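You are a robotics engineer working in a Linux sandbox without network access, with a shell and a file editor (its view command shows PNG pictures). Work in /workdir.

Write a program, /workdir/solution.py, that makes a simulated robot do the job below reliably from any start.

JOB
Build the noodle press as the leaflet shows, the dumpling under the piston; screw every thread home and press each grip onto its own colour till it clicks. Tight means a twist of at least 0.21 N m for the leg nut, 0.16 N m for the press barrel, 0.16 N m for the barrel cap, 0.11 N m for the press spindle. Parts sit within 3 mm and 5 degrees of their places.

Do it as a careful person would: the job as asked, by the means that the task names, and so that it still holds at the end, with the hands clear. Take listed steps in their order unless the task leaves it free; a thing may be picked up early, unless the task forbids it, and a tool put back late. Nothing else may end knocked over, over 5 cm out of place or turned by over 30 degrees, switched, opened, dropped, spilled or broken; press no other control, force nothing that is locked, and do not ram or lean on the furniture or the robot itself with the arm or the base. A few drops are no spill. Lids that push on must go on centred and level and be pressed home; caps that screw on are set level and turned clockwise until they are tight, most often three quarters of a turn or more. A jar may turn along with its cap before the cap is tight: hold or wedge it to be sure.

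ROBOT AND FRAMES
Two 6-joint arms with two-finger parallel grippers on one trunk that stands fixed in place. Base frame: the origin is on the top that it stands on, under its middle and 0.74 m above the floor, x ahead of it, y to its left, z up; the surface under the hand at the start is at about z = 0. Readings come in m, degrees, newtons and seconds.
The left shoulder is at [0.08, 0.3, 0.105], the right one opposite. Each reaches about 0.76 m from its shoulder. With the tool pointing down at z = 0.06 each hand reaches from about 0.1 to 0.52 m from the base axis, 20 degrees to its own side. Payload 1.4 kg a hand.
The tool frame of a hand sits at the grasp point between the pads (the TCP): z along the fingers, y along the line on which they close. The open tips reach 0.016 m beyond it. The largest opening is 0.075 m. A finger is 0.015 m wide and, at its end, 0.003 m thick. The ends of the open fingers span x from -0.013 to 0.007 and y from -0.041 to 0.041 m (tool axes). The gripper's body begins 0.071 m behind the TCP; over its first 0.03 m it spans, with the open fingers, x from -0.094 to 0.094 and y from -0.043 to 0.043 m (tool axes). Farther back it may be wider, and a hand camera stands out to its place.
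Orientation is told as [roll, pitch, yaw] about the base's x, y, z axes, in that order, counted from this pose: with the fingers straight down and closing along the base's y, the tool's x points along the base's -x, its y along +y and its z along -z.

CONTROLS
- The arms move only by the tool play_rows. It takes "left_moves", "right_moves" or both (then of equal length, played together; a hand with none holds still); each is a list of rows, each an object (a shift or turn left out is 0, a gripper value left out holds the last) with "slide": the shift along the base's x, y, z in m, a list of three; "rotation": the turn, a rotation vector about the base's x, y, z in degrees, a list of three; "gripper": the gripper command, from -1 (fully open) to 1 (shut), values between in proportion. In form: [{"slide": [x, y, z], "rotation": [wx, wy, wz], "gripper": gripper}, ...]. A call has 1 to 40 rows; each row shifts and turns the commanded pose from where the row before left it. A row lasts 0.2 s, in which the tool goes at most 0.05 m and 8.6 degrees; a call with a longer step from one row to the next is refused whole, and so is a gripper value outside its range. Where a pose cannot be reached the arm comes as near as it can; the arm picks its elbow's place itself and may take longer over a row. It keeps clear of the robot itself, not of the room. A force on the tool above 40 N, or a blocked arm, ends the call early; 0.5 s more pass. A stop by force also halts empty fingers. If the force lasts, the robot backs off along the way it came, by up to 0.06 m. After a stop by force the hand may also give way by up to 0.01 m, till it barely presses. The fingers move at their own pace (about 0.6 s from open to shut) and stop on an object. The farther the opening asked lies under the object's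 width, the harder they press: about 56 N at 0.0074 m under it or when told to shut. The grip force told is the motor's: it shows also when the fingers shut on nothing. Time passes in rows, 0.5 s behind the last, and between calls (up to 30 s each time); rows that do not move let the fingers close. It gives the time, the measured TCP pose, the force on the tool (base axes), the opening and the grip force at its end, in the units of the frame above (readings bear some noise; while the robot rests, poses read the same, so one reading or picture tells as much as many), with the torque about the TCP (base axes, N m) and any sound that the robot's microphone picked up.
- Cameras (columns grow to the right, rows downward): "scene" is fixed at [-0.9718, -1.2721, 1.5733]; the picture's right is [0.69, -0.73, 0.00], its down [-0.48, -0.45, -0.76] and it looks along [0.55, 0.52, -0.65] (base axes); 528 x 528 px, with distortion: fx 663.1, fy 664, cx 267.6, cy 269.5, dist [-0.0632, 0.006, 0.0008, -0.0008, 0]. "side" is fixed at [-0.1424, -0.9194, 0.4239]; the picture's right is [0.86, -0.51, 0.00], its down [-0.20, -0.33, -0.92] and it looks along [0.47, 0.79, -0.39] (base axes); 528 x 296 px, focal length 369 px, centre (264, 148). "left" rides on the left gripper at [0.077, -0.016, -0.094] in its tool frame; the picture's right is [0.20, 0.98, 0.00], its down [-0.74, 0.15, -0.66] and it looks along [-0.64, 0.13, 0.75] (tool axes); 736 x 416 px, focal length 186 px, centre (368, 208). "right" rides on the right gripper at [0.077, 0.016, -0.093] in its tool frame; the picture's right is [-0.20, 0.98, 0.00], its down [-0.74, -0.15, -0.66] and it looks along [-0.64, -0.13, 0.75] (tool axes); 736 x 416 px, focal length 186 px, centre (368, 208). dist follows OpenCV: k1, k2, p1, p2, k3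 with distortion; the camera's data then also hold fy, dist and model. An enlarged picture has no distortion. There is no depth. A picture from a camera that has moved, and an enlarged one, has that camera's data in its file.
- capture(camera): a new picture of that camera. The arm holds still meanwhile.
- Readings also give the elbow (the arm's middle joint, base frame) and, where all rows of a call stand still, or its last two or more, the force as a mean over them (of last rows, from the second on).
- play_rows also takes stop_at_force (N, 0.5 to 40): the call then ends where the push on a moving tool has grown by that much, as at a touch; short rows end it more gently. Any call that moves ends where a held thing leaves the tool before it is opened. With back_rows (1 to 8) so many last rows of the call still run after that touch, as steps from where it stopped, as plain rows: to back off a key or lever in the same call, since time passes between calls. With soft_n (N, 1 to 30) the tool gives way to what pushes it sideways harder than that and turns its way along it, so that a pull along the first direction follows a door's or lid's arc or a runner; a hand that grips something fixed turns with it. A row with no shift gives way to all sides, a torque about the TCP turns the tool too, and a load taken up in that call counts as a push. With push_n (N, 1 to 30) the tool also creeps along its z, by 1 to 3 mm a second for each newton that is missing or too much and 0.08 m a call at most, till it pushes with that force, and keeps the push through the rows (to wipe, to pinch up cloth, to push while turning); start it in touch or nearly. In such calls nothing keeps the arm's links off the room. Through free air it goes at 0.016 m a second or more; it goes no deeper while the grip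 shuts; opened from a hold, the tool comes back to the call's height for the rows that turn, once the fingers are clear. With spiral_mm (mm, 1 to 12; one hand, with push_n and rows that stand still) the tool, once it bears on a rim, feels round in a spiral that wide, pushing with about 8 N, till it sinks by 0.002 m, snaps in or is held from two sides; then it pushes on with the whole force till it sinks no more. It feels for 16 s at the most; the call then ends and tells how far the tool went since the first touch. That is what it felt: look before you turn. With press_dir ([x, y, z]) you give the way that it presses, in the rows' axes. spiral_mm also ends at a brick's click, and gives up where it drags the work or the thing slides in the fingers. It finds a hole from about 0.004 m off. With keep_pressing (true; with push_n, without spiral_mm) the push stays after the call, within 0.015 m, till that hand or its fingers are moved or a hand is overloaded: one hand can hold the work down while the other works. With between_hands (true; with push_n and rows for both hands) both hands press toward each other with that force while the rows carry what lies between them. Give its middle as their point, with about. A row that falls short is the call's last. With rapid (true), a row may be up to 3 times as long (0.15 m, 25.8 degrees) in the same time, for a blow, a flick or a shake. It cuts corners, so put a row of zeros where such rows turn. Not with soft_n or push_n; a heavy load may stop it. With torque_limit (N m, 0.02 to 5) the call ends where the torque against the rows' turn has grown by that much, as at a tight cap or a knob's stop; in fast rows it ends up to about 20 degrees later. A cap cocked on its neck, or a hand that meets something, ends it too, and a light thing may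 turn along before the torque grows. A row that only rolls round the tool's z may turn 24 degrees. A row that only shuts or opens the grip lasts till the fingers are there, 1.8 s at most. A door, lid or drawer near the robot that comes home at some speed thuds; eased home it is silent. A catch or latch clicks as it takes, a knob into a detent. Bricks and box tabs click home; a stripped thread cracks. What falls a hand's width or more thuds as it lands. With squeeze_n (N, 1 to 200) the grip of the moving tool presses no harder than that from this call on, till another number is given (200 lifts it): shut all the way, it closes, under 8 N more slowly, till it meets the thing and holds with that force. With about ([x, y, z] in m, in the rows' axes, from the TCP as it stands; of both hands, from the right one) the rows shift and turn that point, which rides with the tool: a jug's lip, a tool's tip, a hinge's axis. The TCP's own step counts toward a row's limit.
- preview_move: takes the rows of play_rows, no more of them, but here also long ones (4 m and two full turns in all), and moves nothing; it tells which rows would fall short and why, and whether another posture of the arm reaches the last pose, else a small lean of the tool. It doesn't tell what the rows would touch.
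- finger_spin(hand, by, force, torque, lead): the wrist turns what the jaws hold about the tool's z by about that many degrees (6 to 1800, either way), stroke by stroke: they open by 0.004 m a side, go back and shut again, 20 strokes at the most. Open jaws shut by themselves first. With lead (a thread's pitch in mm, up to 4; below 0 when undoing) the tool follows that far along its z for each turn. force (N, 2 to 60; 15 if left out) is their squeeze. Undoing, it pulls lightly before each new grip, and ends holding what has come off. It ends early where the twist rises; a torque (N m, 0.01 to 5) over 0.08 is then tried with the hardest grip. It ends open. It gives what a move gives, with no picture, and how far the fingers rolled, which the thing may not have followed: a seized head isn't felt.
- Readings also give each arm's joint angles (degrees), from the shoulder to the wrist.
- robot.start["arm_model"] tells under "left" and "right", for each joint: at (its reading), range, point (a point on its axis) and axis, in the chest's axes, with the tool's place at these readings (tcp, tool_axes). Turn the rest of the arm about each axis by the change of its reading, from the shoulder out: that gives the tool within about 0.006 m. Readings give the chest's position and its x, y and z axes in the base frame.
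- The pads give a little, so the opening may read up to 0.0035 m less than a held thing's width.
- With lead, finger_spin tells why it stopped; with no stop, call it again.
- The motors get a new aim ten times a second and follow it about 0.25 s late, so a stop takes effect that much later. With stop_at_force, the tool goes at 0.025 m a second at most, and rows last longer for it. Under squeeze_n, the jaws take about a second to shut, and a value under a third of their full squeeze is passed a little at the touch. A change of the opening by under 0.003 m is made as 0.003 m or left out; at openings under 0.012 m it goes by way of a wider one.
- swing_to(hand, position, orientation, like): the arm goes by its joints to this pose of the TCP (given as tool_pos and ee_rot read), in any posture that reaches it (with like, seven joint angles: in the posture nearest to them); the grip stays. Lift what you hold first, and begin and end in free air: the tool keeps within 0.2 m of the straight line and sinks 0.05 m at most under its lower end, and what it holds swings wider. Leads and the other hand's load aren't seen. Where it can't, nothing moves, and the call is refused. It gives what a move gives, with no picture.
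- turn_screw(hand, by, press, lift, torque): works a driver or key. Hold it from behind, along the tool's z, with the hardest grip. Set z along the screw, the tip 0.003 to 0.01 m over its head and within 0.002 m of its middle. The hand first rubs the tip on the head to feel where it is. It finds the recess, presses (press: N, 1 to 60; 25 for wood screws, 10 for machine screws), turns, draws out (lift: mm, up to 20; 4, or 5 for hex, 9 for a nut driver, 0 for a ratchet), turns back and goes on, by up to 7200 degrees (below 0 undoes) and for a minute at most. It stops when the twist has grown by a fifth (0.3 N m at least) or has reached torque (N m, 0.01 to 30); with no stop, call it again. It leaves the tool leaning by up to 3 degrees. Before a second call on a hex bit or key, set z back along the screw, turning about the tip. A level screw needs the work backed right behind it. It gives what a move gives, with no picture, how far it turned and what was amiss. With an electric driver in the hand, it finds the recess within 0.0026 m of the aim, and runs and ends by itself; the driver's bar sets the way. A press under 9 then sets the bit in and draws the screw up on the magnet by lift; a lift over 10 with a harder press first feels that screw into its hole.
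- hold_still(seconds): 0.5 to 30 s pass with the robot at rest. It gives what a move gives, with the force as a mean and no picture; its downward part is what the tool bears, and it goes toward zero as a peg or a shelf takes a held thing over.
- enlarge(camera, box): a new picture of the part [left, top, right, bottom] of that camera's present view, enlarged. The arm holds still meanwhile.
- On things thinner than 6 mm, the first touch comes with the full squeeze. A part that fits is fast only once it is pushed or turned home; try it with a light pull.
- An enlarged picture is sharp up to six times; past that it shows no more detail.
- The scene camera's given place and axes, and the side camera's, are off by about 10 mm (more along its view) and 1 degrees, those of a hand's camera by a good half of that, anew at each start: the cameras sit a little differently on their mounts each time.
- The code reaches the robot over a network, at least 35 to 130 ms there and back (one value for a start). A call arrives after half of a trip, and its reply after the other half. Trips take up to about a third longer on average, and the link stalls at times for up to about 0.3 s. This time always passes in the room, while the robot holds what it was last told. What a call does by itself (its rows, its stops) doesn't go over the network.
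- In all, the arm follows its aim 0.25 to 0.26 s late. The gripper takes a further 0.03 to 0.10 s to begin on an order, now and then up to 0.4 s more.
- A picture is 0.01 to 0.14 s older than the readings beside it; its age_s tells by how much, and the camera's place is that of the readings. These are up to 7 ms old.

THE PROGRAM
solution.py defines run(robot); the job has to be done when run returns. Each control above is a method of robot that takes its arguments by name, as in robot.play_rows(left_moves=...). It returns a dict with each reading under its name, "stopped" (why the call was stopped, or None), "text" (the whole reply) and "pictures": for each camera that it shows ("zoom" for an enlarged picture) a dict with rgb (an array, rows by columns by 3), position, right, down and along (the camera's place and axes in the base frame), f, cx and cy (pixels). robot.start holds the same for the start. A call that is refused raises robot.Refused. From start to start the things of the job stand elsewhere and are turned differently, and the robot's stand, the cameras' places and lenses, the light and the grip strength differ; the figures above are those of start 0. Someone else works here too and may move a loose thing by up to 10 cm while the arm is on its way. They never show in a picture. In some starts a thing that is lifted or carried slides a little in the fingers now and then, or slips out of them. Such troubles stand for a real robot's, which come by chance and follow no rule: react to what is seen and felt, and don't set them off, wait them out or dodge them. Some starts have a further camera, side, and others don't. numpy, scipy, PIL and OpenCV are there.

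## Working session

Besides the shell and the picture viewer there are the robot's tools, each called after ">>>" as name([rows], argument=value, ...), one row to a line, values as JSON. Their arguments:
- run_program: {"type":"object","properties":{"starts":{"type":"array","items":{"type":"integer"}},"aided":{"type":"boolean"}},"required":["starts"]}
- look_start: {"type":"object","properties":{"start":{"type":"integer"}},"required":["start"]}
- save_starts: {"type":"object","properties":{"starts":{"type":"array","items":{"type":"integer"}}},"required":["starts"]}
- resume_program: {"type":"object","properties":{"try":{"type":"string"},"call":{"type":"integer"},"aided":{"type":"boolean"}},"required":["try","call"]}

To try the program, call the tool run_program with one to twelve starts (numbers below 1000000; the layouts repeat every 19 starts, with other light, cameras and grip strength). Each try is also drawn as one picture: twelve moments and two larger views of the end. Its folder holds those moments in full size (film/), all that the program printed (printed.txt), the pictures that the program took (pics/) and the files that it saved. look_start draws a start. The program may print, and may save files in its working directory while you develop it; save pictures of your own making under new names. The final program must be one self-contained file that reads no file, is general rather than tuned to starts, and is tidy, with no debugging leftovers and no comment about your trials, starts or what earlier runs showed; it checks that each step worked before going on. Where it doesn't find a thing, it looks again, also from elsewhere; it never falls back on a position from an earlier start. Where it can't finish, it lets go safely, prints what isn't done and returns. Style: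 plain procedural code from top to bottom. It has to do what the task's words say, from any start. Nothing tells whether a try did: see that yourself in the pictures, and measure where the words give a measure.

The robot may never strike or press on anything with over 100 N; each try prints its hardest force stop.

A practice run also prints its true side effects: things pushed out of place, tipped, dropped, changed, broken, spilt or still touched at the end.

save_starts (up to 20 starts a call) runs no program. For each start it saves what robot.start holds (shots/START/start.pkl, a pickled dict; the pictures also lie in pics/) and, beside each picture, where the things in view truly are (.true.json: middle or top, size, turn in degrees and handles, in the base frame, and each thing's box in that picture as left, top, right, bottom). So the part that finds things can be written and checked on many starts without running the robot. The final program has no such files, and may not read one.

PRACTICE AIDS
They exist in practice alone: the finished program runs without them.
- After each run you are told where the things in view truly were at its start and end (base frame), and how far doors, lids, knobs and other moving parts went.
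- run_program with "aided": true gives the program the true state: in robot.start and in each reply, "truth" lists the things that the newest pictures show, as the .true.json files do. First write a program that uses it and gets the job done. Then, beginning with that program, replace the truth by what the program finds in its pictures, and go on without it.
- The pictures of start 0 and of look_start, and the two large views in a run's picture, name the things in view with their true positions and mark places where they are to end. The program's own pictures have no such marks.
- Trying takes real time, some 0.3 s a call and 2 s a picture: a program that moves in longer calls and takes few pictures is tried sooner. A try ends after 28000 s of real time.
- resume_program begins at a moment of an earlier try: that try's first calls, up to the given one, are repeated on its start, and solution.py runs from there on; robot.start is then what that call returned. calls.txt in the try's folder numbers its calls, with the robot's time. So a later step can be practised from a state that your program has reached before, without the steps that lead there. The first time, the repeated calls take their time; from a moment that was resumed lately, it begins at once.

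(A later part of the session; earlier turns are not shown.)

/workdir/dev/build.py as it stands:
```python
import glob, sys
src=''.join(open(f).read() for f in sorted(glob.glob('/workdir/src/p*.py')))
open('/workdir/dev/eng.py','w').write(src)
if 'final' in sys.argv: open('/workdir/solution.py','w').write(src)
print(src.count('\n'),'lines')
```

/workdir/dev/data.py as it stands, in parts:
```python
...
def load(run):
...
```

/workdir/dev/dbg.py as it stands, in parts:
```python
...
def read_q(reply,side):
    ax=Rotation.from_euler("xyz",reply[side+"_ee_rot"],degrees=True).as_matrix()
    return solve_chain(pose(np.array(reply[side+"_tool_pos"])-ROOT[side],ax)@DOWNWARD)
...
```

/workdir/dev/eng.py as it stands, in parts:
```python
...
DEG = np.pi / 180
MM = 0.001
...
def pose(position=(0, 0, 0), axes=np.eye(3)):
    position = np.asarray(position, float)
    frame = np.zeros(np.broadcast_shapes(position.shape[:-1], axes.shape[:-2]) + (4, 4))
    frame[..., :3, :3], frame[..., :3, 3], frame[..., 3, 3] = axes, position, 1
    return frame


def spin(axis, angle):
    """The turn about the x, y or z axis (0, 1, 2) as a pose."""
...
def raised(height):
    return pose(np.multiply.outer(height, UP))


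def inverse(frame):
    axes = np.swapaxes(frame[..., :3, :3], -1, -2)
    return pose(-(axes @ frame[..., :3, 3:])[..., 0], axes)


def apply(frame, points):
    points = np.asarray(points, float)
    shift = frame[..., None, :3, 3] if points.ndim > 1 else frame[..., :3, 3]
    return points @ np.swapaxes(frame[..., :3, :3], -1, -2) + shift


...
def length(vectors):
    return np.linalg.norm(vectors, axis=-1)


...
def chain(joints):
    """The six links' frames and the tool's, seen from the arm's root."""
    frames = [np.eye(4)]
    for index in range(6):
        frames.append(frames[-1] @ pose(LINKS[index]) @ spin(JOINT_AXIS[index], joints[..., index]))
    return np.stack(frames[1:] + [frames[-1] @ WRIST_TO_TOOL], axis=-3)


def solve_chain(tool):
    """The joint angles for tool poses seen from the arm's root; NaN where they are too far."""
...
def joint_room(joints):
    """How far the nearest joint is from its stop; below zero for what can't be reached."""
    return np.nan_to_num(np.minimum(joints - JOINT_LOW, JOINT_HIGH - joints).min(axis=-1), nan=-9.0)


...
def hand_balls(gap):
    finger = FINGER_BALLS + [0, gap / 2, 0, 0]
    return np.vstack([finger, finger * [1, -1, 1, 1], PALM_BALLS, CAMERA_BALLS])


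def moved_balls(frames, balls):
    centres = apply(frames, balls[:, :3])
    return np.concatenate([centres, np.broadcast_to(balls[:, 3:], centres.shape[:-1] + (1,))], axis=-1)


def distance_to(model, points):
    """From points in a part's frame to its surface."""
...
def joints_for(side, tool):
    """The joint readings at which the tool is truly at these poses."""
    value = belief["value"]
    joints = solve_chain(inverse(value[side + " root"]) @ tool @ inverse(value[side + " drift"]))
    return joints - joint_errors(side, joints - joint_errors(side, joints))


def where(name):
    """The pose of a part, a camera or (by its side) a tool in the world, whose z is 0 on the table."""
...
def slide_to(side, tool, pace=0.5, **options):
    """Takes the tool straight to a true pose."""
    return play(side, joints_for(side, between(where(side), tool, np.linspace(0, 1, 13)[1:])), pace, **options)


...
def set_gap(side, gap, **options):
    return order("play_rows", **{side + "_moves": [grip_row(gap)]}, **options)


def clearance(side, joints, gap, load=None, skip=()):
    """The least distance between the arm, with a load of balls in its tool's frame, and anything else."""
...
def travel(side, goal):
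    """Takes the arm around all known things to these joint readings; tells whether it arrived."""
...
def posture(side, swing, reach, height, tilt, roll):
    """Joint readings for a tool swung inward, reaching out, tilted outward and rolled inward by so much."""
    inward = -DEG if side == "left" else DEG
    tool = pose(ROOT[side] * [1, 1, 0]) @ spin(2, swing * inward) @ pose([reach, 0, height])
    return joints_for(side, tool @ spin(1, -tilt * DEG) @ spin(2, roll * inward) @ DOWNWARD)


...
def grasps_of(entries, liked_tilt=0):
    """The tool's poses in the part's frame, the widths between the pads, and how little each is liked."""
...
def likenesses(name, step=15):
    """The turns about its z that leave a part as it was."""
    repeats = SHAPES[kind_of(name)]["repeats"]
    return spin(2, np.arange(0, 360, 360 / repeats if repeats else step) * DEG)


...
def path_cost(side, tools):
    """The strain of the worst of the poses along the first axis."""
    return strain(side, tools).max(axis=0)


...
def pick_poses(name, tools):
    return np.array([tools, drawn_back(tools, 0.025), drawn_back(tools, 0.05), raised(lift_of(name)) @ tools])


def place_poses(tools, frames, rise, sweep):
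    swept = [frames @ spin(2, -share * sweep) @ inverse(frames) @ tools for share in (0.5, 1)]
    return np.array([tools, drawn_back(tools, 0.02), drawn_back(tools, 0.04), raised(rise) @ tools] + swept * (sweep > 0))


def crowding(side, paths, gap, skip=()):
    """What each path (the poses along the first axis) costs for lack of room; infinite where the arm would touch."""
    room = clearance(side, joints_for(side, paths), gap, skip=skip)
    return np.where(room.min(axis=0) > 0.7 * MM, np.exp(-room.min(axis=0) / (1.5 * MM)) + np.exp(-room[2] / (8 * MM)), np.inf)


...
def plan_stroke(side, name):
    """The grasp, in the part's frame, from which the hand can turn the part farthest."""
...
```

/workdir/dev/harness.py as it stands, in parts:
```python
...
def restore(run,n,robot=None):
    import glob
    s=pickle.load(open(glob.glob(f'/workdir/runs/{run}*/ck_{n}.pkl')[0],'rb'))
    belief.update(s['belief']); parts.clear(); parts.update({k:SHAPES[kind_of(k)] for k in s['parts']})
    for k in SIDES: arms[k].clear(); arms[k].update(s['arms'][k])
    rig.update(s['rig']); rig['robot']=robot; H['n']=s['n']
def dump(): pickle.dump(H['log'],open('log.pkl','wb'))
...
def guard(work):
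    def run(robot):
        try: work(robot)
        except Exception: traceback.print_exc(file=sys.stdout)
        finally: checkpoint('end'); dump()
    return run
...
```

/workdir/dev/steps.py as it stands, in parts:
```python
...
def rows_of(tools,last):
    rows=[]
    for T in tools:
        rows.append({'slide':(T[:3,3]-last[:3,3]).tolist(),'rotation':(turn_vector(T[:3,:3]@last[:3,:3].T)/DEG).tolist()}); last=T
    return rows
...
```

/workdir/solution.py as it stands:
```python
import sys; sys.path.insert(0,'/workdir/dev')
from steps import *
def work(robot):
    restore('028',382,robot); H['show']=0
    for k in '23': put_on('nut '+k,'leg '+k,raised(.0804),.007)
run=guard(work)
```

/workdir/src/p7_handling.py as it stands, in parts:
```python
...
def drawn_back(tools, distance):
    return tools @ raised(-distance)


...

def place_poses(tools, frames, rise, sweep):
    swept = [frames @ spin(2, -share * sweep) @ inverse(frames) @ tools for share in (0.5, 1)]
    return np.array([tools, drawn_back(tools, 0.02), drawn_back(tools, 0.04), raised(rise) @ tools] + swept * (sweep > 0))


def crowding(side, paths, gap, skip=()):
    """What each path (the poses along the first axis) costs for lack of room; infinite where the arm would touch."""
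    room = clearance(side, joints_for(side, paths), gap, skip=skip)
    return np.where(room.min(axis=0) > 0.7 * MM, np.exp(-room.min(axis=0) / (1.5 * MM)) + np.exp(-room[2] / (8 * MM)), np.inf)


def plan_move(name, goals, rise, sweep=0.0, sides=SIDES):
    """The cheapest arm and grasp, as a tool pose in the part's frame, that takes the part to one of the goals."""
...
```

```bash
cd /workdir && cat > /tmp/d.py <<'E'
import sys; sys.path.insert(0,'/workdir/dev')
from steps import *
restore('028',382)
name='nut 2'; side='right'; goals=where('leg 2')@raised(.0864)@likenesses('nut')
grasps, widths, dislikes = grasps_of(GRASPS['nut'])
tg = likenesses(name)[None] @ grasps[:, None]
picks = pick_poses(name, where(name) @ tg)
places = place_poses(goals[None] @ grasps[:, None], goals[None], .02, 100*DEG)
print(where('leg 2')[:3,3],where('nut 2')[:3,3],belief['value']['right root'][:3,3])
for g in range(14):
    a=.5*path_cost(side,picks[:,g]); b=crowding(side,picks[:3,g],.041); c=path_cost(side,places[:,g]); d=crowding(side,places[:,g],.041,[name])
    cl=clearance(side,joints_for(side,picks[:3,g]),.041).min(0)
    print(g,-30+7.5*g,'%.2f %.2f | %.2f %.2f'%(a.min(),(a+b).min(),c.min(),(c+d).min()), (cl[a<9]/MM).round(0))
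E
python /tmp/d.py
```

```text
[ 0.342 -0.098  0.015] [-0.005 -0.208 -0.   ] [ 0.049 -0.295  0.106]
0 -30.0 0.17 0.56 | inf inf [-19.  -5.   2.   2.   1. -29. -35.  -7.  -2.  -6. -56. -35.]
1 -22.5 0.14 0.48 | inf inf [-19.  -8.   2.   2.   2.  -4. -10. -12.  -8. -12. -10. -37.]
2 -15.0 0.10 0.51 | inf inf [-21. -10.  -2.   3.   3.  -8. -17. -20. -17. -20. -18. -38.]
3 -7.5 0.08 0.48 | inf inf [-21. -10.  -6.   1.   3. -13. -28. -36. -33. -37. -30. -38.]
4 0.0 0.07 1.53 | inf inf [-22. -12.  -7.  -5.   0. -14. -35. -51. -48. -52. -38. -17.   1. -36.]
5 7.5 0.06 inf | 0.67 0.68 [-22. -11.  -7.  -9.  -7. -12. -36. -58. -56. -60. -38. -15.  -7.  -9.  -7. -11. -20.]
6 15.0 0.06 inf | 0.42 0.44 [ -8. -11. -14. -14. -29. -49. -50. -51. -32. -14. -14. -11.  -8.  -9.]
7 22.5 0.09 inf | 0.44 0.46 [-47. -67. -49. -27. -25. -19. -11.]
8 30.0 0.13 inf | 0.52 0.54 [-57. -46. -34. -33. -22.]
9 37.5 inf inf | 0.64 0.66 []
10 45.0 inf inf | 0.79 0.89 []
11 52.5 inf inf | 0.98 2.08 []
12 60.0 inf inf | 1.22 inf []
13 67.5 inf inf | 1.52 inf []
```

```bash
cd /workdir && python - <<'E'
p='/workdir/src/p7_handling.py'; s=open(p).read()
old=s[s.index('def place_poses'):s.index('def crowding')]
new='''def place_poses(tools, frames, rise, sweep):
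    """The tool where it sets a part down, as it then draws back or turns the part, and where it came from."""
    after = [frames @ spin(2, -share * sweep) @ inverse(frames) @ tools if sweep else drawn_back(tools, 0.04 * share)
             for share in (0.5, 1)]
    return np.array([tools, *after, raised(rise) @ tools])


'''
s=s.replace(old,new)
s=s.replace("np.exp(-room[2] / (8 * MM))","np.exp(-room[-1] / (8 * MM))")
open(p,'w').write(s)
E
python dev/build.py; sed -i "s/raised(.0804),.007)/raised(.0804),.007,40*DEG)/" solution.py; cat > /tmp/d.py <<'E'
import sys; sys.path.insert(0,'/workdir/dev')
from steps import *
restore('028',382)
for k in '23':
    t=time.time(); p=plan_move('nut '+k,where('leg '+k)@raised(.0864)@likenesses('nut'),.02,40*DEG); print(p['side'],p['cost'],time.time()-t)
t=time.time();print(plan_stroke('right','nut 1'),time.time()-t)
E
python /tmp/d.py
```

```text
1694 lines
right 1.7515698345439512 0.3668386936187744
right 0.9582058449327718 0.6831204891204834
{'grasp': array([[ 0.812,  0.574,  0.107, -0.001],
       [ 0.569, -0.819,  0.075, -0.001],
       [ 0.131,  0.   , -0.991,  0.021],
       [ 0.   ,  0.   ,  0.   ,  1.   ]]), 'width': np.float64(0.027), 'sweep': np.float64(4.363323129985821), 'worth': np.float64(4.325823129985821)} 0.02201080322265625
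```

>>> resume_program(try="028_start0", call=382, aided=true)

```text
start 0: the program ran to its end; ended at 531 s after 15 calls; force stops 0; side effects: none; picture: runs/029_start0/film.png
truly, at the start (base frame, m): press base middle [0.271, -0.11, 0.018], turned -90.0 degrees; noodle dish middle [0.197, 0.315, 0.014], turned 89.0 degrees; press leg middle [0.377, -0.289, 0.054], turned -90.0 degrees; press leg middle [0.377, -0.339, 0.054], turned -90.0 degrees; press leg middle [0.377, -0.389, 0.054], turned -90.0 degrees; press top plate middle [0.161, 0.113, 0.009], turned -107.0 degrees; noodle die middle [0.176, -0.401, 0.008], turned -166.0 degrees; rice dumpling middle [0.484, 0.149, 0.02], turned 95.0 degrees; press piston middle [0.246, -0.279, 0.015], turned -157.0 degrees; leg nut middle [0.416, -0.161, 0.007], turned 70.0 degrees; leg nut middle [0.004, -0.213, 0.007], turned 132.0 degrees; leg nut middle [0.032, -0.11, 0.007], turned -141.0 degrees; press barrel middle [0.343, 0.299, 0.039], turned 100.0 degrees; barrel cap middle [0.2, -0.536, 0.014], turned -172.0 degrees; press spindle middle [0.377, -0.449, 0.046], turned 0.0 degrees; red spindle grip middle [0.272, -0.39, 0.011], turned -85.0 degrees
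truly, at the end (base frame, m): press base middle [0.271, -0.11, 0.018], turned -90.0 degrees; noodle dish middle [0.272, -0.111, 0.028], turned 84.0 degrees; press leg middle [0.232, -0.179, 0.062], turned -31.0 degrees; press leg middle [0.351, -0.109, 0.062], turned -90.0 degrees; press leg middle [0.23, -0.04, 0.062], turned -60.0 degrees; press top plate middle [0.291, -0.11, 0.093], turned -90.0 degrees; noodle die middle [0.176, -0.401, 0.008], turned -166.0 degrees; rice dumpling middle [0.484, 0.149, 0.02], turned 95.0 degrees; press piston middle [0.246, -0.279, 0.015], turned -157.0 degrees; leg nut middle [0.232, -0.179, 0.101], turned 117.0 degrees; leg nut middle [0.004, -0.213, 0.007], turned 132.0 degrees; leg nut middle [0.032, -0.11, 0.007], turned -141.0 degrees; press barrel middle [0.343, 0.299, 0.039], turned 100.0 degrees; barrel cap middle [0.2, -0.536, 0.014], turned -172.0 degrees; press spindle middle [0.378, -0.449, 0.046], turned -1.0 degrees; red spindle grip middle [0.272, -0.39, 0.011], turned -85.0 degrees
nut 2 right cost 1.76 tilt 8
   [385] right hand out of reach, approached as far as the arm can: row 3 (row 3: the arm would meet the robot's body; short by 0.013 m and 3.0 degrees)
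   [388] right hand out of reach, approached as far as the arm can: row 1 (row 1: the arm would meet the robot's body; short by 0.007 m and 2.0 degrees)
   [389] right hand out of reach, approached as far as the arm can: row 1 (row 1: the arm would meet the robot's body; short by 0.007 m and 2.0 degrees)
   [390] right hand out of reach, approached as far as the arm can: row 1 (row 1: the arm would meet the robot's body; short by 0.007 m and 2.0 degrees)
   [391] right hand out of reach, approached as far as the arm can: row 1 (row 1: the arm would meet the robot's body; short by 0.009 m and 1.0 degrees)
   [393] right hand out of reach, approached as far as the arm can: row 1 (row 1: the arm would meet the robot's body; short by 0.006 m and 1.0 degrees)
   [394] right hand out of reach, approached as far as the arm can: row 1 (row 1: the arm would meet the robot's body; short by 0.01 m and 1.0 degrees)
   [395] right hand out of reach, approached as far as the arm can: row 1 (row 1: the arm would meet the robot's body; short by 0.01 m and 1.0 degrees)
   [396] right hand out of reach, approached as far as the arm can: row 1 (row 1: the arm would meet the robot's body; short by 0.01 m and 1.0 degrees)
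Traceback (most recent call last):
  File "/workdir/dev/harness.py", line 50, in run
    try: work(robot)
         ~~~~^^^^^^^
  File "solution.py", line 5, in work
    for k in '23': put_on('nut '+k,'leg '+k,raised(.0804),.007,40*DEG)
                   ~~~~~~^^^^^^^^^^^^^^^^^^^^^^^^^^^^^^^^^^^^^^^^^^^^^
  File "/workdir/dev/steps.py", line 90, in put_on
    side,seat=fetch(name,holder,seat0@likenesses('nut'),sweep,rest=rest-.001); n=H['n']
              ~~~~~^^^^^^^^^^^^^^^^^^^^^^^^^^^^^^^^^^^^^^^^^^^^^^^^^^^^^^^^^^
  File "/workdir/dev/steps.py", line 6, in fetch
    assert take(name,plan),'take failed'
           ~~~~^^^^^^^^^^^
AssertionError: take failed
== [397] end  sim 531 real 219 (waiting 9)
```

```bash
cd /workdir && cat > /tmp/d.py <<'E'
import sys; sys.path.insert(0,'/workdir/dev')
from steps import *
restore('029',397)
L=pickle.load(open('/workdir/runs/029_start0/log.pkl','rb'))
for n,c,kw,d in L:
    if 'right_tool_pos' in d:
        q=read_q(d,'right'); fr=pose(ROOT['right'])@chain(q); hb=moved_balls(fr[6],hand_balls(.041))
        res=[]
        for link in (0,1,2):
            b=moved_balls(fr[link],ARM_BALLS[link]); D=length(hb[:,None,:3]-b[:,:3])-hb[:,3:]-b[:,3]; i,j=np.unravel_index(D.argmin(),D.shape); res.append((link,j,(hand_balls(.041)[i]/MM).round(0),round(D.min()/MM)))
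        dp=distance_to(SHAPES['pole'],hb[:,:3])-hb[:,3]
        print(n,d['right_tool_pos'],(q/DEG).round(0),'short' if 'short' in d['text'] else '',res[:2],'pole',round(dp.min()/MM))
E
python /tmp/d.py; ls runs/029_start0/film runs/029_start0/pics
```

```text
383 [0.2403, -0.1698, 0.1405] [45.  2. 11. -6. -4. 37.]  [(0, np.int64(1), array([ 5., 22., 14.,  2.]), 136), (1, np.int64(2), array([  85.,   16., -108.,   20.]), 85)] pole 184
384 [0.0215, -0.1678, 0.1203] [ 89. -33.  39. -17.   7. -27.]  [(0, np.int64(1), array([  85.,  -16., -108.,   20.]), 45), (1, np.int64(0), array([  85.,  -16., -108.,   20.]), 23)] pole 57
385 [0.0055, -0.1906, 0.075] [ 95. -27.  47. -20.   7. -36.] short [(0, np.int64(1), array([ -4., -32., -58.,  13.]), 24), (1, np.int64(0), array([  85.,  -16., -108.,   20.]), 24)] pole 53
388 [0.0054, -0.1901, 0.0745] [ 95. -27.  48. -20.   7. -36.] short [(0, np.int64(1), array([ -4., -32., -58.,  13.]), 24), (1, np.int64(0), array([  85.,  -16., -108.,   20.]), 25)] pole 53
389 [0.0054, -0.1901, 0.0745] [ 95. -27.  48. -20.   6. -36.] short [(0, np.int64(1), array([ -4., -32., -58.,  13.]), 24), (1, np.int64(0), array([  85.,  -16., -108.,   20.]), 25)] pole 53
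390 [0.0054, -0.1901, 0.0745] [ 95. -27.  48. -20.   7. -36.] short [(0, np.int64(1), array([ -4., -32., -58.,  13.]), 24), (1, np.int64(0), array([  85.,  -16., -108.,   20.]), 25)] pole 53
391 [0.0054, -0.1902, 0.0744] [ 95. -27.  48. -20.   7. -36.] short [(0, np.int64(1), array([ -4., -32., -58.,  13.]), 24), (1, np.int64(0), array([  85.,  -16., -108.,   20.]), 25)] pole 53
393 [0.0054, -0.1902, 0.0744] [ 95. -27.  48. -20.   7. -36.] short [(0, np.int64(1), array([ -4., -32., -58.,  13.]), 24), (1, np.int64(0), array([  85.,  -16., -108.,   20.]), 25)] pole 53
394 [0.0054, -0.1902, 0.0744] [ 95. -27.  48. -20.   7. -36.] short [(0, np.int64(1), array([ -4., -32., -58.,  13.]), 24), (1, np.int64(0), array([  85.,  -16., -108.,   20.]), 25)] pole 53
395 [0.0054, -0.1902, 0.0743] [ 95. -27.  48. -20.   7. -36.] short [(0, np.int64(1), array([ -4., -32., -58.,  13.]), 24), (1, np.int64(0), array([  85.,  -16., -108.,   20.]), 25)] pole 53
396 [0.0054, -0.1903, 0.0743] [ 95. -27.  48. -20.   7. -36.] short [(0, np.int64(1), array([ -4., -32., -58.,  13.]), 24), (1, np.int64(0), array([  85.,  -16., -108.,   20.]), 25)] pole 53
397 [0.0056, -0.1907, 0.0743] [ 95. -27.  48. -20.   7. -36.]  [(0, np.int64(1), array([ -4., -32., -58.,  13.]), 23), (1, np.int64(0), array([  85.,  -16., -108.,   20.]), 24)] pole 53
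runs/029_start0/film:
00_355s.png
01_375s.png
02_375s.png
03_398s.png
04_422s.png
05_446s.png
06_446s.png
07_469s.png
08_494s.png
09_521s.png
10_521s.png
11_531s.png

runs/029_start0/pics:
432_zoom.json
432_zoom.png
437_right.json
437_right.png
438_zoom.json
438_zoom.png
443_zoom.json
443_zoom.png
```

View /workdir/runs/029_start0/film.png

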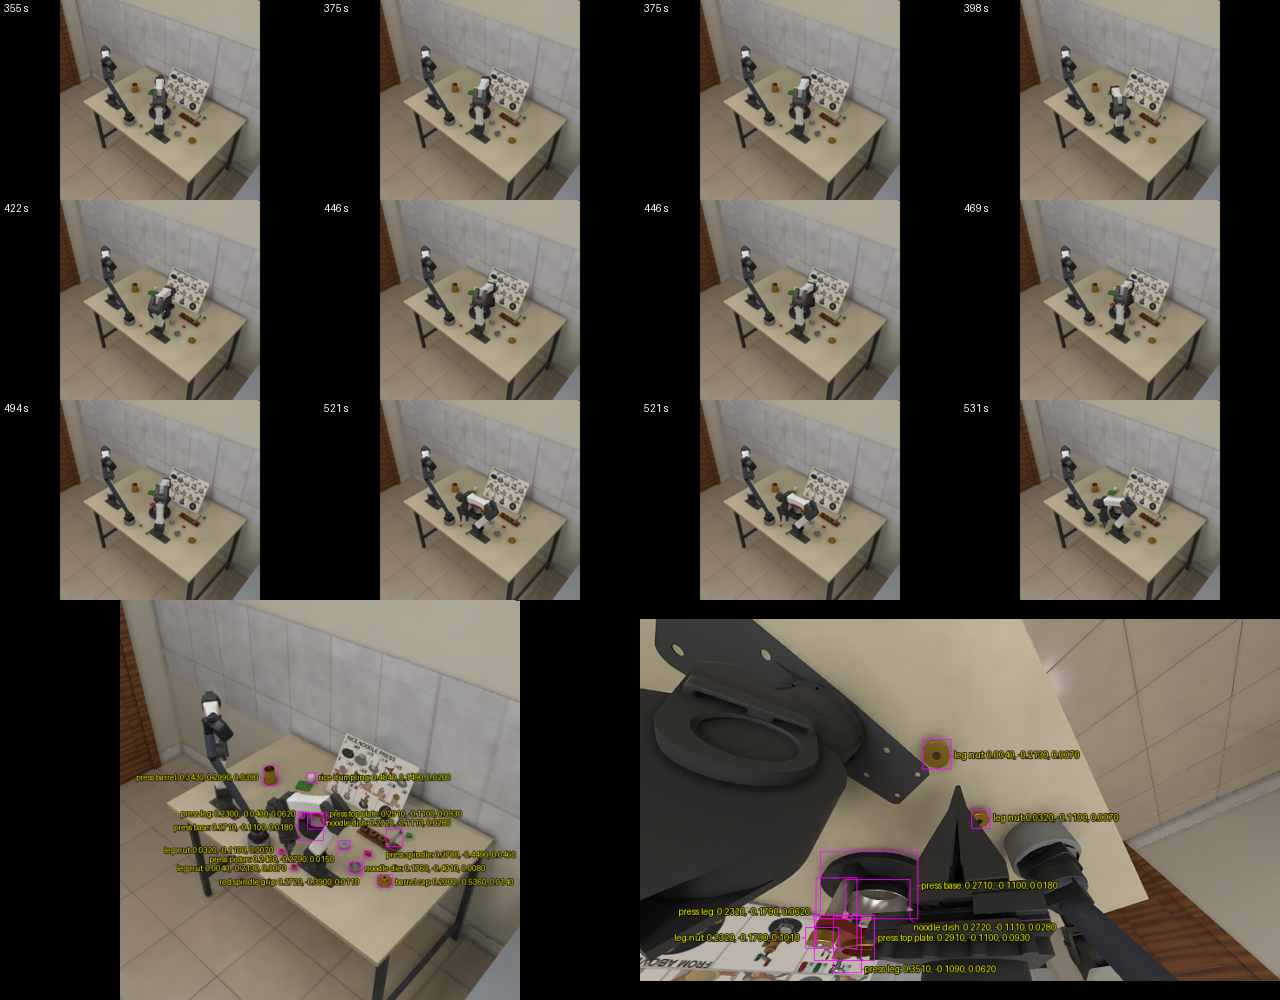

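```bash
cd /workdir && cat > solution.py <<'E'
import sys; sys.path.insert(0,'/workdir/dev')
from steps import *
def work(robot):
    restore('029',397,robot); side='right'
    slide_to(side,raised(.05)@where(side))
    for k in range(3):
        q=arms[side]['joints']; qs=q+np.outer(np.linspace(0,1,13)[1:],np.array([0,-10,25,-25,0,20*k])*DEG)
        t=time.time(); r=robot.preview_move(right_moves=rows_of(chain(qs)[:,6],arms[side]['read'])); print('%.2f'%(time.time()-t),{k:v for k,v in r.items() if k!='pictures'})
run=guard(work)
E
```

```text
(no output)
```

>>> resume_program(try="029_start0", call=397, aided=false)

```text
start 0: the program ran to its end; ended at 533 s after 4 calls; force stops 0; side effects: none; picture: runs/030_start0/film.png
truly, at the start (base frame, m): press base middle [0.271, -0.11, 0.018], turned -90.0 degrees; noodle dish middle [0.197, 0.315, 0.014], turned 89.0 degrees; press leg middle [0.377, -0.289, 0.054], turned -90.0 degrees; press leg middle [0.377, -0.339, 0.054], turned -90.0 degrees; press leg middle [0.377, -0.389, 0.054], turned -90.0 degrees; press top plate middle [0.161, 0.113, 0.009], turned -107.0 degrees; noodle die middle [0.176, -0.401, 0.008], turned -166.0 degrees; rice dumpling middle [0.484, 0.149, 0.02], turned 95.0 degrees; press piston middle [0.246, -0.279, 0.015], turned -157.0 degrees; leg nut middle [0.416, -0.161, 0.007], turned 70.0 degrees; leg nut middle [0.004, -0.213, 0.007], turned 132.0 degrees; leg nut middle [0.032, -0.11, 0.007], turned -141.0 degrees; press barrel middle [0.343, 0.299, 0.039], turned 100.0 degrees; barrel cap middle [0.2, -0.536, 0.014], turned -172.0 degrees; press spindle middle [0.377, -0.449, 0.046], turned 0.0 degrees; red spindle grip middle [0.272, -0.39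, 0.011], turned -85.0 degrees
truly, at the end (base frame, m): press base middle [0.271, -0.11, 0.018], turned -90.0 degrees; noodle dish middle [0.272, -0.111, 0.028], turned 84.0 degrees; press leg middle [0.232, -0.179, 0.062], turned -31.0 degrees; press leg middle [0.351, -0.109, 0.062], turned -90.0 degrees; press leg middle [0.23, -0.04, 0.062], turned -60.0 degrees; press top plate middle [0.291, -0.11, 0.093], turned -90.0 degrees; noodle die middle [0.176, -0.401, 0.008], turned -166.0 degrees; rice dumpling middle [0.484, 0.149, 0.02], turned 95.0 degrees; press piston middle [0.246, -0.279, 0.015], turned -157.0 degrees; leg nut middle [0.232, -0.179, 0.101], turned 117.0 degrees; leg nut middle [0.004, -0.213, 0.007], turned 132.0 degrees; leg nut middle [0.032, -0.11, 0.007], turned -141.0 degrees; press barrel middle [0.343, 0.299, 0.039], turned 100.0 degrees; barrel cap middle [0.2, -0.536, 0.014], turned -172.0 degrees; press spindle middle [0.378, -0.449, 0.046], turned -1.0 degrees; red spindle grip middle [0.272, -0.39, 0.011], turned -85.0 degrees
0.09 {'stopped': None, 'text': 'every row is in reach', 'every row is in reach': ''}
0.09 {'stopped': None, 'text': "right hand would fall short: row 11, 12 (row 11: the arm would meet the robot's body; short by 0.008 m and 2.0 degrees; no clear posture reaches the last pose from here; it does with the tool turned by [-6.0, -29.0, -4.0] degrees about the base axes)", 'right hand would fall short': "row 11, 12 (row 11: the arm would meet the robot's body; short by 0.008 m and 2.0 degrees; no clear posture reaches the last pose from here; it does with the tool turned by [-6.0, -29.0, -4.0] degrees about the base axes)"}
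0.13 {'stopped': None, 'text': "right hand would fall short: row 8, 9, 10, 11, 12 (row 8: the arm would meet the robot's body; short by 0.004 m and 2.0 degrees; no clear posture reaches the last pose from here)", 'right hand would fall short': "row 8, 9, 10, 11, 12 (row 8: the arm would meet the robot's body; short by 0.004 m and 2.0 degrees; no clear posture reaches the last pose from here)"}
== [398] end  sim 533 real 8 (waiting 1)
```

```bash
cd /workdir && cat > solution.py <<'E'
import sys; sys.path.insert(0,'/workdir/dev')
from steps import *
import re
def work(robot):
    restore('029',397,robot); side='right'
    slide_to(side,raised(.05)@where(side)); travel(side,posture(side,50,.25,.2,15,0))
    rng=np.random.default_rng(0); out=[]
    for gap in (.041,.075,0.0):
        set_gap(side,gap); q0=arms[side]['joints']; n=0
        while n<300:
            pole=n%3==2
            a=rng.uniform(-1.5,1.5) if pole else rng.uniform(-.5,2.2); r=rng.uniform(.03,.13) if pole else rng.uniform(.04,.16)
            c=np.array([r*np.cos(a),r*np.sin(a),rng.uniform(.02,.25 if pole else .12)])+(0 if pole else ROOT[side]*[1,1,0])
            T=pose(c-ROOT[side])@spin(2,rng.uniform(-np.pi,np.pi))@spin(1,rng.uniform(-45,45)*DEG)@spin(0,rng.normal()*8*DEG)@DOWNWARD
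            q=solve_chain(T)
            if not joint_room(q)>2*DEG: continue
            qs=q0+np.outer(np.r_[.15,.3,.4,np.linspace(.5,1,37)],q-q0)
            try: r=robot.preview_move(right_moves=rows_of(chain(qs)[:,6],arms[side]['read']))
            except robot.Refused as e: print(e); continue
            out.append((gap,pole,qs,r['text'])); n+=1
    pickle.dump((out,arms['left']['joints']),open('prev.pkl','wb'))
    import collections; print(collections.Counter(re.sub(r'[-\d.,]+','',o[3].split('(')[-1].split(';')[0]) for o in out))
run=guard(work)
E
```

```text
(no output)
```

>>> resume_program(try="029_start0", call=397, aided=false)

```text
start 0: the program ran to its end; ended at 611 s after 905 calls; force stops 0; side effects: none; picture: runs/031_start0/film.png
truly, at the start (base frame, m): press base middle [0.271, -0.11, 0.018], turned -90.0 degrees; noodle dish middle [0.197, 0.315, 0.014], turned 89.0 degrees; press leg middle [0.377, -0.289, 0.054], turned -90.0 degrees; press leg middle [0.377, -0.339, 0.054], turned -90.0 degrees; press leg middle [0.377, -0.389, 0.054], turned -90.0 degrees; press top plate middle [0.161, 0.113, 0.009], turned -107.0 degrees; noodle die middle [0.176, -0.401, 0.008], turned -166.0 degrees; rice dumpling middle [0.484, 0.149, 0.02], turned 95.0 degrees; press piston middle [0.246, -0.279, 0.015], turned -157.0 degrees; leg nut middle [0.416, -0.161, 0.007], turned 70.0 degrees; leg nut middle [0.004, -0.213, 0.007], turned 132.0 degrees; leg nut middle [0.032, -0.11, 0.007], turned -141.0 degrees; press barrel middle [0.343, 0.299, 0.039], turned 100.0 degrees; barrel cap middle [0.2, -0.536, 0.014], turned -172.0 degrees; press spindle middle [0.377, -0.449, 0.046], turned 0.0 degrees; red spindle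 grip middle [0.272, -0.39, 0.011], turned -85.0 degrees
truly, at the end (base frame, m): press base middle [0.271, -0.11, 0.018], turned -90.0 degrees; noodle dish middle [0.272, -0.111, 0.028], turned 84.0 degrees; press leg middle [0.232, -0.179, 0.062], turned -31.0 degrees; press leg middle [0.351, -0.109, 0.062], turned -90.0 degrees; press leg middle [0.23, -0.04, 0.062], turned -60.0 degrees; press top plate middle [0.291, -0.11, 0.093], turned -90.0 degrees; noodle die middle [0.176, -0.401, 0.008], turned -166.0 degrees; rice dumpling middle [0.484, 0.149, 0.02], turned 95.0 degrees; press piston middle [0.246, -0.279, 0.015], turned -157.0 degrees; leg nut middle [0.232, -0.179, 0.101], turned 117.0 degrees; leg nut middle [0.004, -0.213, 0.007], turned 132.0 degrees; leg nut middle [0.032, -0.11, 0.007], turned -141.0 degrees; press barrel middle [0.343, 0.299, 0.039], turned 100.0 degrees; barrel cap middle [0.2, -0.536, 0.014], turned -172.0 degrees; press spindle middle [0.378, -0.449, 0.046], turned -1.0 degrees; red spindle grip middle [0.272, -0.39, 0.011], turned -85.0 degrees
Counter({"row : the arm would meet the robot's body": 463, 'every row is in reach': 437})
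== [402] end  sim 587 real 128 (waiting 3)
```

```bash
cd /workdir && cat > dev/guardfit.py <<'E'
import sys; sys.path.insert(0,'/workdir/dev')
from steps import *
import re
out,ql=pickle.load(open('/workdir/runs/031_start0/prev.pkl','rb'))
Bd=[];Free=[]
for gap,pole,qs,text in out:
    if 'every' in text: Free.append((gap,pole,qs[-1])); continue
    k=int(re.search(r'\(row (\d+)',text).group(1))-1
    if k>3: Bd.append((gap,pole,(qs[k]+qs[k-1])/2))
def dists(gap,q):
    fr=pose(ROOT['right'])@chain(q); hb0=hand_balls(gap); hb=moved_balls(fr[6],hb0); res={}
    nf=2*len(FINGER_BALLS); groups={'fing':slice(0,nf),'palm':slice(nf,nf+len(PALM_BALLS)),'cam':slice(nf+len(PALM_BALLS),None)}
    for g,s in groups.items():
        for link in (0,1):
            b=moved_balls(fr[link],ARM_BALLS[link]); res[g+str(link)]=(length(hb[s,None,:3]-b[:,:3])-hb[s,3:]-b[:,3]).min()
        res[g+'P']=(distance_to(SHAPES['pole'],hb[s,:3])-hb[s,3]).min()
    ab=np.vstack([moved_balls(fr[l],ARM_BALLS[l]) for l in (2,3)]); res['armP']=(distance_to(SHAPES['pole'],ab[:,:3])-ab[:,3]).min()
    return res
if __name__=='__main__':
    import collections
    for nm,S in (('boundary',Bd),('free',Free)):
        D=collections.defaultdict(list)
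        for gap,pole,q in S:
            r=dists(gap,q); k=min(r,key=r.get); D[k,gap].append(r[k]/MM)
        print(nm)
        for k in sorted(D): print('  ',k,len(D[k]),np.percentile(D[k],[0,10,50,90,100]).round(0))
E
python dev/guardfit.py
```

```text
boundary
   ('armP', 0.0) 35 [-42. -39. -34. -19.   7.]
   ('armP', 0.041) 24 [-41. -38. -30. -14.  -7.]
   ('armP', 0.075) 28 [-41. -40. -30. -14.  -6.]
   ('cam0', 0.0) 8 [-35. -34. -18.   6.  22.]
   ('cam0', 0.041) 13 [-40. -35.  -7.  -3.  -1.]
   ('cam0', 0.075) 7 [-24. -20.  -3.  -1.  -1.]
   ('cam1', 0.0) 41 [-34. -29. -10.   2.  30.]
   ('cam1', 0.041) 38 [-34. -27. -13.  -1.   5.]
   ('cam1', 0.075) 56 [-44. -31. -14.   3.  29.]
   ('camP', 0.0) 8 [-19. -18. -11.  -8.  -7.]
   ('camP', 0.041) 5 [-17. -16. -13. -10. -10.]
   ('camP', 0.075) 9 [-17. -16. -11.  -5.  -2.]
   ('fing0', 0.0) 7 [-8. -6. -2.  1.  3.]
   ('fing0', 0.041) 52 [-8. -4. -0.  8. 32.]
   ('fing0', 0.075) 63 [-12.  -4.  -1.  13.  35.]
   ('fingP', 0.0) 3 [-11. -10.  -7.  -5.  -4.]
   ('fingP', 0.041) 6 [-13. -12.  -6.   4.   7.]
   ('fingP', 0.075) 14 [-13. -11.  -8.  -5.  -3.]
   ('palm0', 0.0) 29 [-10.  -8.  -3.  12.  34.]
   ('palm0', 0.041) 3 [ 1.  4. 15. 34. 39.]
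   ('palmP', 0.0) 3 [-21. -20. -15. -13. -12.]
   ('palmP', 0.041) 5 [-23. -22. -16. -13. -12.]
   ('palmP', 0.075) 6 [-33. -24. -14. -11. -10.]
free
   ('armP', 0.0) 23 [-42. -41. -24.  23.  34.]
   ('armP', 0.041) 24 [-39. -34. -15.  20.  35.]
   ('armP', 0.075) 16 [-38. -36. -27.   4.  22.]
   ('cam0', 0.0) 19 [-30. -24.  -5.  19.  27.]
   ('cam0', 0.041) 12 [-40. -38.   8.  33.  44.]
   ('cam0', 0.075) 8 [-30. -24. -12.  19.  23.]
   ('cam1', 0.0) 30 [-24. -11.   7.  34.  58.]
   ('cam1', 0.041) 26 [-30. -16.  -0.  38.  58.]
   ('cam1', 0.075) 25 [-24. -18.  -0.  24.  35.]
   ('camP', 0.0) 17 [-17. -15.  -4.  32.  41.]
   ('camP', 0.041) 10 [-17. -16.   8.  23.  25.]
   ('camP', 0.075) 8 [-16. -15. -11.  15.  15.]
   ('fing0', 0.0) 4 [-0.  1. 23. 48. 50.]
   ('fing0', 0.041) 45 [-14.  -1.  23.  45.  64.]
   ('fing0', 0.075) 33 [-2.  4. 19. 43. 48.]
   ('fingP', 0.0) 8 [-12.   1.  14.  41.  46.]
   ('fingP', 0.041) 24 [-12. -10.   7.  27.  48.]
   ('fingP', 0.075) 23 [-12.  -9.   9.  34.  64.]
   ('palm0', 0.0) 50 [-9.  3. 23. 46. 70.]
   ('palm0', 0.041) 7 [ 9. 14. 22. 35. 41.]
   ('palm0', 0.075) 1 [0. 0. 0. 0. 0.]
   ('palm1', 0.0) 2 [51. 52. 57. 63. 64.]
   ('palmP', 0.0) 13 [-36. -24.  17.  37.  47.]
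   ('palmP', 0.041) 6 [-18. -18. -15. -10.  -8.]
   ('palmP', 0.075) 3 [-36. -31. -13. -10.  -9.]
```

```bash
cd /workdir && cat > /tmp/d.py <<'E'
import sys; sys.path.insert(0,'/workdir/dev')
from guardfit import *
for gap,pole,q in Bd:
    r=dists(gap,q); k=min(r,key=r.get)
    if r[k]>4*MM:
        fr=chain(q); print(gap,pole,k,round(r[k]/MM),(q/DEG).round(0),(fr[6,:3,3]/MM).round(0),{a:round(b/MM) for a,b in r.items() if b<.06})
E
python /tmp/d.py
```

```text
0.041 False fing0 15 [ 96. -29.  48. -15.  16.  70.] [-19. 114. -34.] {'fing0': 15, 'fing1': 53, 'palm0': 24, 'palm1': 52, 'cam0': 52}
0.041 False palm0 39 [ 98. -24.  54. -29.  19.  85.] [-32. 144. -76.] {'fing0': 39, 'palm0': 39}
0.041 False cam1 5 [ 91.  -6.  38. -16.   0. -16.] [-14. 125. -36.] {'fing0': 52, 'fingP': 23, 'palmP': 23, 'cam0': 38, 'cam1': 5, 'armP': 18}
0.041 False fing0 29 [ 130.  -16.   44.   -9.  -24. -105.] [-55. 112. -41.] {'fing0': 29, 'fing1': 58, 'palm0': 40, 'palm1': 58}
0.041 False fing0 4 [-19. -41.  53. -19.  15.  68.] [111. -34. -37.] {'fing0': 4, 'fing1': 55, 'palm0': 9, 'palm1': 50, 'cam0': 38}
0.041 False fing0 8 [ 40. -35.  54. -15.  30. 105.] [ 56. 109. -48.] {'fing0': 8, 'fing1': 58, 'palm0': 10, 'palm1': 52, 'cam0': 54}
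0.041 False fing0 7 [ 77. -15.  52. -19. -13.  38.] [ 81.  66. -52.] {'fing0': 7, 'fing1': 51, 'palm0': 14, 'palm1': 47, 'cam0': 42, 'cam1': 28}
0.041 False fing0 32 [ 66. -20.  45. -18.  -6. -61.] [ 33. 125. -39.] {'fing0': 32, 'palm0': 41}
0.041 False palm0 15 [ 86. -44.  59. -27.   7.  96.] [ 31. 140. -55.] {'fing0': 17, 'palm0': 15}
0.041 False fing0 20 [ 70. -31.  52. -24.  14. -46.] [-26. 132. -36.] {'fing0': 20, 'palm0': 23, 'cam0': 50, 'cam1': 48}
0.041 True fingP 7 [101. -11.  48. -39.  -6. 110.] [ 15. 228. -76.] {'fingP': 7, 'palmP': 8, 'camP': 56, 'armP': 11}
0.041 False fing0 6 [ 68. -31.  49. -14.  -7. -71.] [ 21. 105. -34.] {'fing0': 6, 'fing1': 48, 'palm0': 18, 'palm1': 46}
0.041 False fing0 10 [ 83. -40.  53. -23. -15. -65.] [ 20. 122. -41.] {'fing0': 10, 'palm0': 13, 'palm1': 57, 'cam0': 35}
0.075 False fing0 23 [ 95. -34.  56. -31.  -5.  77.] [ 45. 155. -51.] {'fing0': 23, 'fingP': 41, 'palm0': 38}
0.075 False cam1 29 [ 65.  -2.  37. -15.  11. -26.] [  7. 137. -33.] {'fing0': 43, 'cam1': 29}
0.075 False fing0 30 [ 80. -23.  48. -26.   5. -59.] [-26. 153. -42.] {'fing0': 30, 'fingP': 46, 'palm0': 50}
0.075 False fing0 6 [101. -27.  48. -19. -11.  44.] [ 39. 119. -27.] {'fing0': 6, 'fing1': 46, 'fingP': 52, 'palm0': 28, 'palm1': 55, 'cam0': 54, 'cam1': 44}
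0.075 False fing0 35 [ 81. -24.  47. -26.   4. -39.] [-16. 148. -38.] {'fing0': 35, 'fingP': 45, 'palm0': 50, 'cam0': 37, 'cam1': 38}
0.075 False fing0 7 [-53. -45.  63. -32.  18. -71.] [145. -44. -52.] {'fing0': 7, 'palm0': 16, 'cam0': 49}
0.075 False fing0 6 [ 96. -48.  55. -25.  -1. 102.] [ 28. 162. -19.] {'fing0': 6, 'palm0': 23}
0.075 False fing0 16 [ 67. -35.  50. -26.   2. -50.] [ 15. 142. -29.] {'fing0': 16, 'palm0': 33, 'cam0': 44, 'cam1': 53}
0.075 False fing0 12 [ 16. -28.  64. -31.  37. -59.] [ 49. 150. -44.] {'fing0': 12, 'palm0': 19, 'palm1': 57, 'cam0': 49}
0.075 False cam1 12 [ 79.  -9.  39. -18.   6. -20.] [ -7. 136. -34.] {'fing0': 50, 'fingP': 26, 'palmP': 48, 'cam0': 39, 'cam1': 12, 'armP': 58}
0.075 False cam1 5 [ 62.  10.  37. -16.  -6.   8.] [ 76.  94. -60.] {'fing0': 45, 'cam0': 42, 'cam1': 5}
0.075 False fing0 7 [-34. -39.  63. -31.  22. -70.] [148.  20. -54.] {'fing0': 7, 'palm0': 16, 'cam0': 51}
0.075 False fing0 17 [ 64. -31.  52. -23.  16.  98.] [ 61. 136. -52.] {'fing0': 17, 'palm0': 36}
0.075 False fing0 13 [ 72. -30.  61. -36. -17.  50.] [113.  88. -71.] {'fing0': 13, 'palm0': 22, 'cam0': 41, 'cam1': 57}
0.075 False cam1 7 [ 83. -30.  48. -21.   2.  32.] [ 31. 114. -32.] {'fing0': 20, 'fing1': 59, 'palm0': 32, 'cam0': 14, 'cam1': 7}
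0.075 False fing0 6 [ 40. -27.  49. -16.  30.  82.] [ 60. 112. -39.] {'fing0': 6, 'fing1': 45, 'palm0': 25, 'palm1': 57, 'cam0': 43}
0.075 False fing0 8 [ 30. -32.  61. -29.  24. -83.] [ 49. 154. -49.] {'fing0': 8, 'palm0': 19}
0.075 False cam1 17 [106. -14.  46. -19. -24.  23.] [ 51. 128. -27.] {'fing0': 25, 'fingP': 43, 'palm0': 42, 'palmP': 41, 'cam0': 43, 'cam1': 17, 'armP': 37}
0.075 False fing0 4 [ 64. -25.  51. -23.  -7.  44.] [ 92.  78. -49.] {'fing0': 4, 'fing1': 53, 'palm0': 22, 'palm1': 59, 'cam0': 38, 'cam1': 37}
0.075 False fing0 14 [102. -29.  48. -21.  -1.  50.] [  8. 131. -31.] {'fing0': 14, 'fing1': 54, 'fingP': 44, 'palm0': 34, 'cam0': 49, 'cam1': 51}
0.0 False cam0 22 [106. -33.  49. -21.   3.  41.] [-13. 116. -34.] {'fing0': 31, 'palm0': 24, 'palm1': 57, 'cam0': 22, 'cam1': 23}
0.0 False palm0 11 [ 91. -37.  60. -30.   9.  73.] [ 14. 126. -75.] {'fing0': 34, 'palm0': 11, 'cam0': 44}
0.0 False palm0 4 [ 67. -38.  52. -14.  26.  68.] [  2. 101. -32.] {'fing0': 12, 'fing1': 58, 'palm0': 4, 'palm1': 37, 'cam0': 15, 'cam1': 43}
0.0 False armP 7 [104.  -9.  35. -13. -10.  49.] [ 26. 156. -12.] {'fingP': 37, 'palmP': 27, 'armP': 7}
0.0 False cam1 18 [ 68. -29.  48. -19.  -5. -40.] [ 30. 106. -36.] {'fing0': 29, 'palm0': 25, 'palm1': 54, 'cam0': 21, 'cam1': 18}
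0.0 False cam1 9 [ 48. -24.  48. -16.   6. -31.] [ 29.  94. -33.] {'fing0': 22, 'fing1': 58, 'palm0': 19, 'palm1': 45, 'cam0': 32, 'cam1': 9}
0.0 False palm0 14 [ 80. -37.  51. -19.  10.  53.] [ 26. 107. -35.] {'fing0': 22, 'palm0': 14, 'palm1': 49, 'cam0': 28, 'cam1': 39}
0.0 False cam1 30 [120. -23.  46. -18.   3.  43.] [-38. 107. -35.] {'fing0': 36, 'palm0': 32, 'palm1': 56, 'cam0': 37, 'cam1': 30}
0.0 False palm0 11 [120. -35.  52. -15. -29. -79.] [-16. 114. -36.] {'fing0': 23, 'palm0': 11, 'palm1': 47, 'cam0': 31}
0.0 False palm0 32 [106.  -4.  57. -33. -29.  42.] [ 77. 119. -78.] {'fing0': 53, 'palm0': 32, 'palmP': 57, 'cam0': 47, 'cam1': 45, 'armP': 37}
0.0 False palm0 34 [ 63.  -6.  47. -14.  15. -53.] [-26. 117. -43.] {'fing0': 44, 'palm0': 34, 'palm1': 50}
0.0 False palm0 5 [ 55. -29.  53. -17.  20.  74.] [ 43.  92. -55.] {'fing0': 18, 'palm0': 5, 'palm1': 46, 'cam0': 39}
```

```bash
cd /workdir && cat > /tmp/d.py <<'E'
import sys; sys.path.insert(0,'/workdir/dev')
from guardfit import *
from scipy.optimize import least_squares
def prep(S):
    Hs=[];F=[];A=[]
    for gap,pole,q in S:
        fr=pose(ROOT['right'])@chain(q); Hs.append(moved_balls(fr[6],hand_balls(gap))); F.append(fr); A.append(np.vstack([moved_balls(fr[l],ARM_BALLS[l]) for l in (2,3)]))
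    return np.array(Hs),np.array(F),np.array(A)
Free2=list(Free)
for gap,pole,qs,text in out:
    if 'every' not in text:
        k=int(re.search(r'\(row (\d+)',text).group(1))-1
        if k>6: Free2.append((gap,pole,qs[k-2]))
B=prep(Bd);Fr=prep(Free2); nf=2*len(FINGER_BALLS); npalm=len(PALM_BALLS)
names='bx0 bx1 by bz br r0 z0 r1 rcam rpalm rp zp rp2 rarm x1 ztop'.split()
x0=np.array([-35,37,100,45,5,55,105,42,0,0,47,100,30,0,0,420.])
def parts_d(p,D):
    Hs,F,A=D; p=dict(zip(names,p*MM)); r=Hs[...,3].copy(); r[:,nf:nf+npalm]+=p['rpalm']; r[:,nf+npalm:]+=p['rcam']; c=Hs[...,:3]
    l=c-ROOT['right']*[1,1,0]
    e=np.stack([np.maximum(p['bx0']-l[...,0],l[...,0]-p['bx1']),abs(l[...,1])-p['by'],l[...,2]-p['bz']],-1)
    box=length(np.maximum(e,0))+np.minimum(e.max(-1),0)-p['br']
    col=np.hypot(length(l[...,:2]),np.maximum(l[...,2]-p['z0'],0))-p['r0']
    u=apply(inverse(F[:,1]),c) if False else np.einsum('nij,nkj->nki',inverse(F[:,1])[:,:3,:3],c)+inverse(F[:,1])[:,None,:3,3]
    up=np.sqrt((u[...,0]-p['x1'])**2+u[...,1]**2+np.minimum(u[...,2],0)**2)-p['r1']
    def pole(c): return np.minimum(np.hypot(length(c[...,:2]),np.maximum(c[...,2]-p['zp'],0))-p['rp'],np.hypot(length(c[...,:2]),np.maximum(c[...,2]-p['ztop'],0))-p['rp2'])
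    return np.stack([(box-r).min(1),(col-r).min(1),(up-r).min(1),(pole(c)-r).min(1),(pole(A[...,:3])-A[...,3]-p['rarm']).min(1)],1)/MM
def res(p): return np.r_[parts_d(p,B).min(1),np.minimum(parts_d(p,Fr).min(1),0),(p-x0)*.05]
s=least_squares(res,x0,loss='soft_l1',f_scale=2,diff_step=None,x_scale=5); print(dict(zip(names,s.x.round(0).tolist())))
d=parts_d(s.x,B); f=parts_d(s.x,Fr)
for k in range(5):
    a=d[d.argmin(1)==k,k]; b=f[f.argmin(1)==k,k]; print(k,len(a),np.percentile(a,[0,10,50,90,100]).round(0) if len(a) else '', 'free',np.percentile(b,[0,3,10]).round(0))
E
python /tmp/d.py
```

```text
{'bx0': -27.0, 'bx1': 15.0, 'by': 94.0, 'bz': 41.0, 'br': 18.0, 'r0': 47.0, 'z0': 94.0, 'r1': 20.0, 'rcam': -22.0, 'rpalm': -7.0, 'rp': 36.0, 'zp': 76.0, 'rp2': -1.0, 'rarm': -23.0, 'x1': 30.0, 'ztop': 420.0}
0 80 [-10.  -3.  -0.   7.  50.] free [-10.  -2.   1.]
1 6 [-4. -2.  1. 14. 21.] free [-6. -4. -1.]
2 239 [-15.  -5.   1.  13.  35.] free [-15.  -6.  -1.]
3 127 [-26.  -7.   3.  21.  29.] free [-23.  -9.  -2.]
4 11 [-18. -16.   8.  24.  24.] free [-12. -11.  -5.]
```

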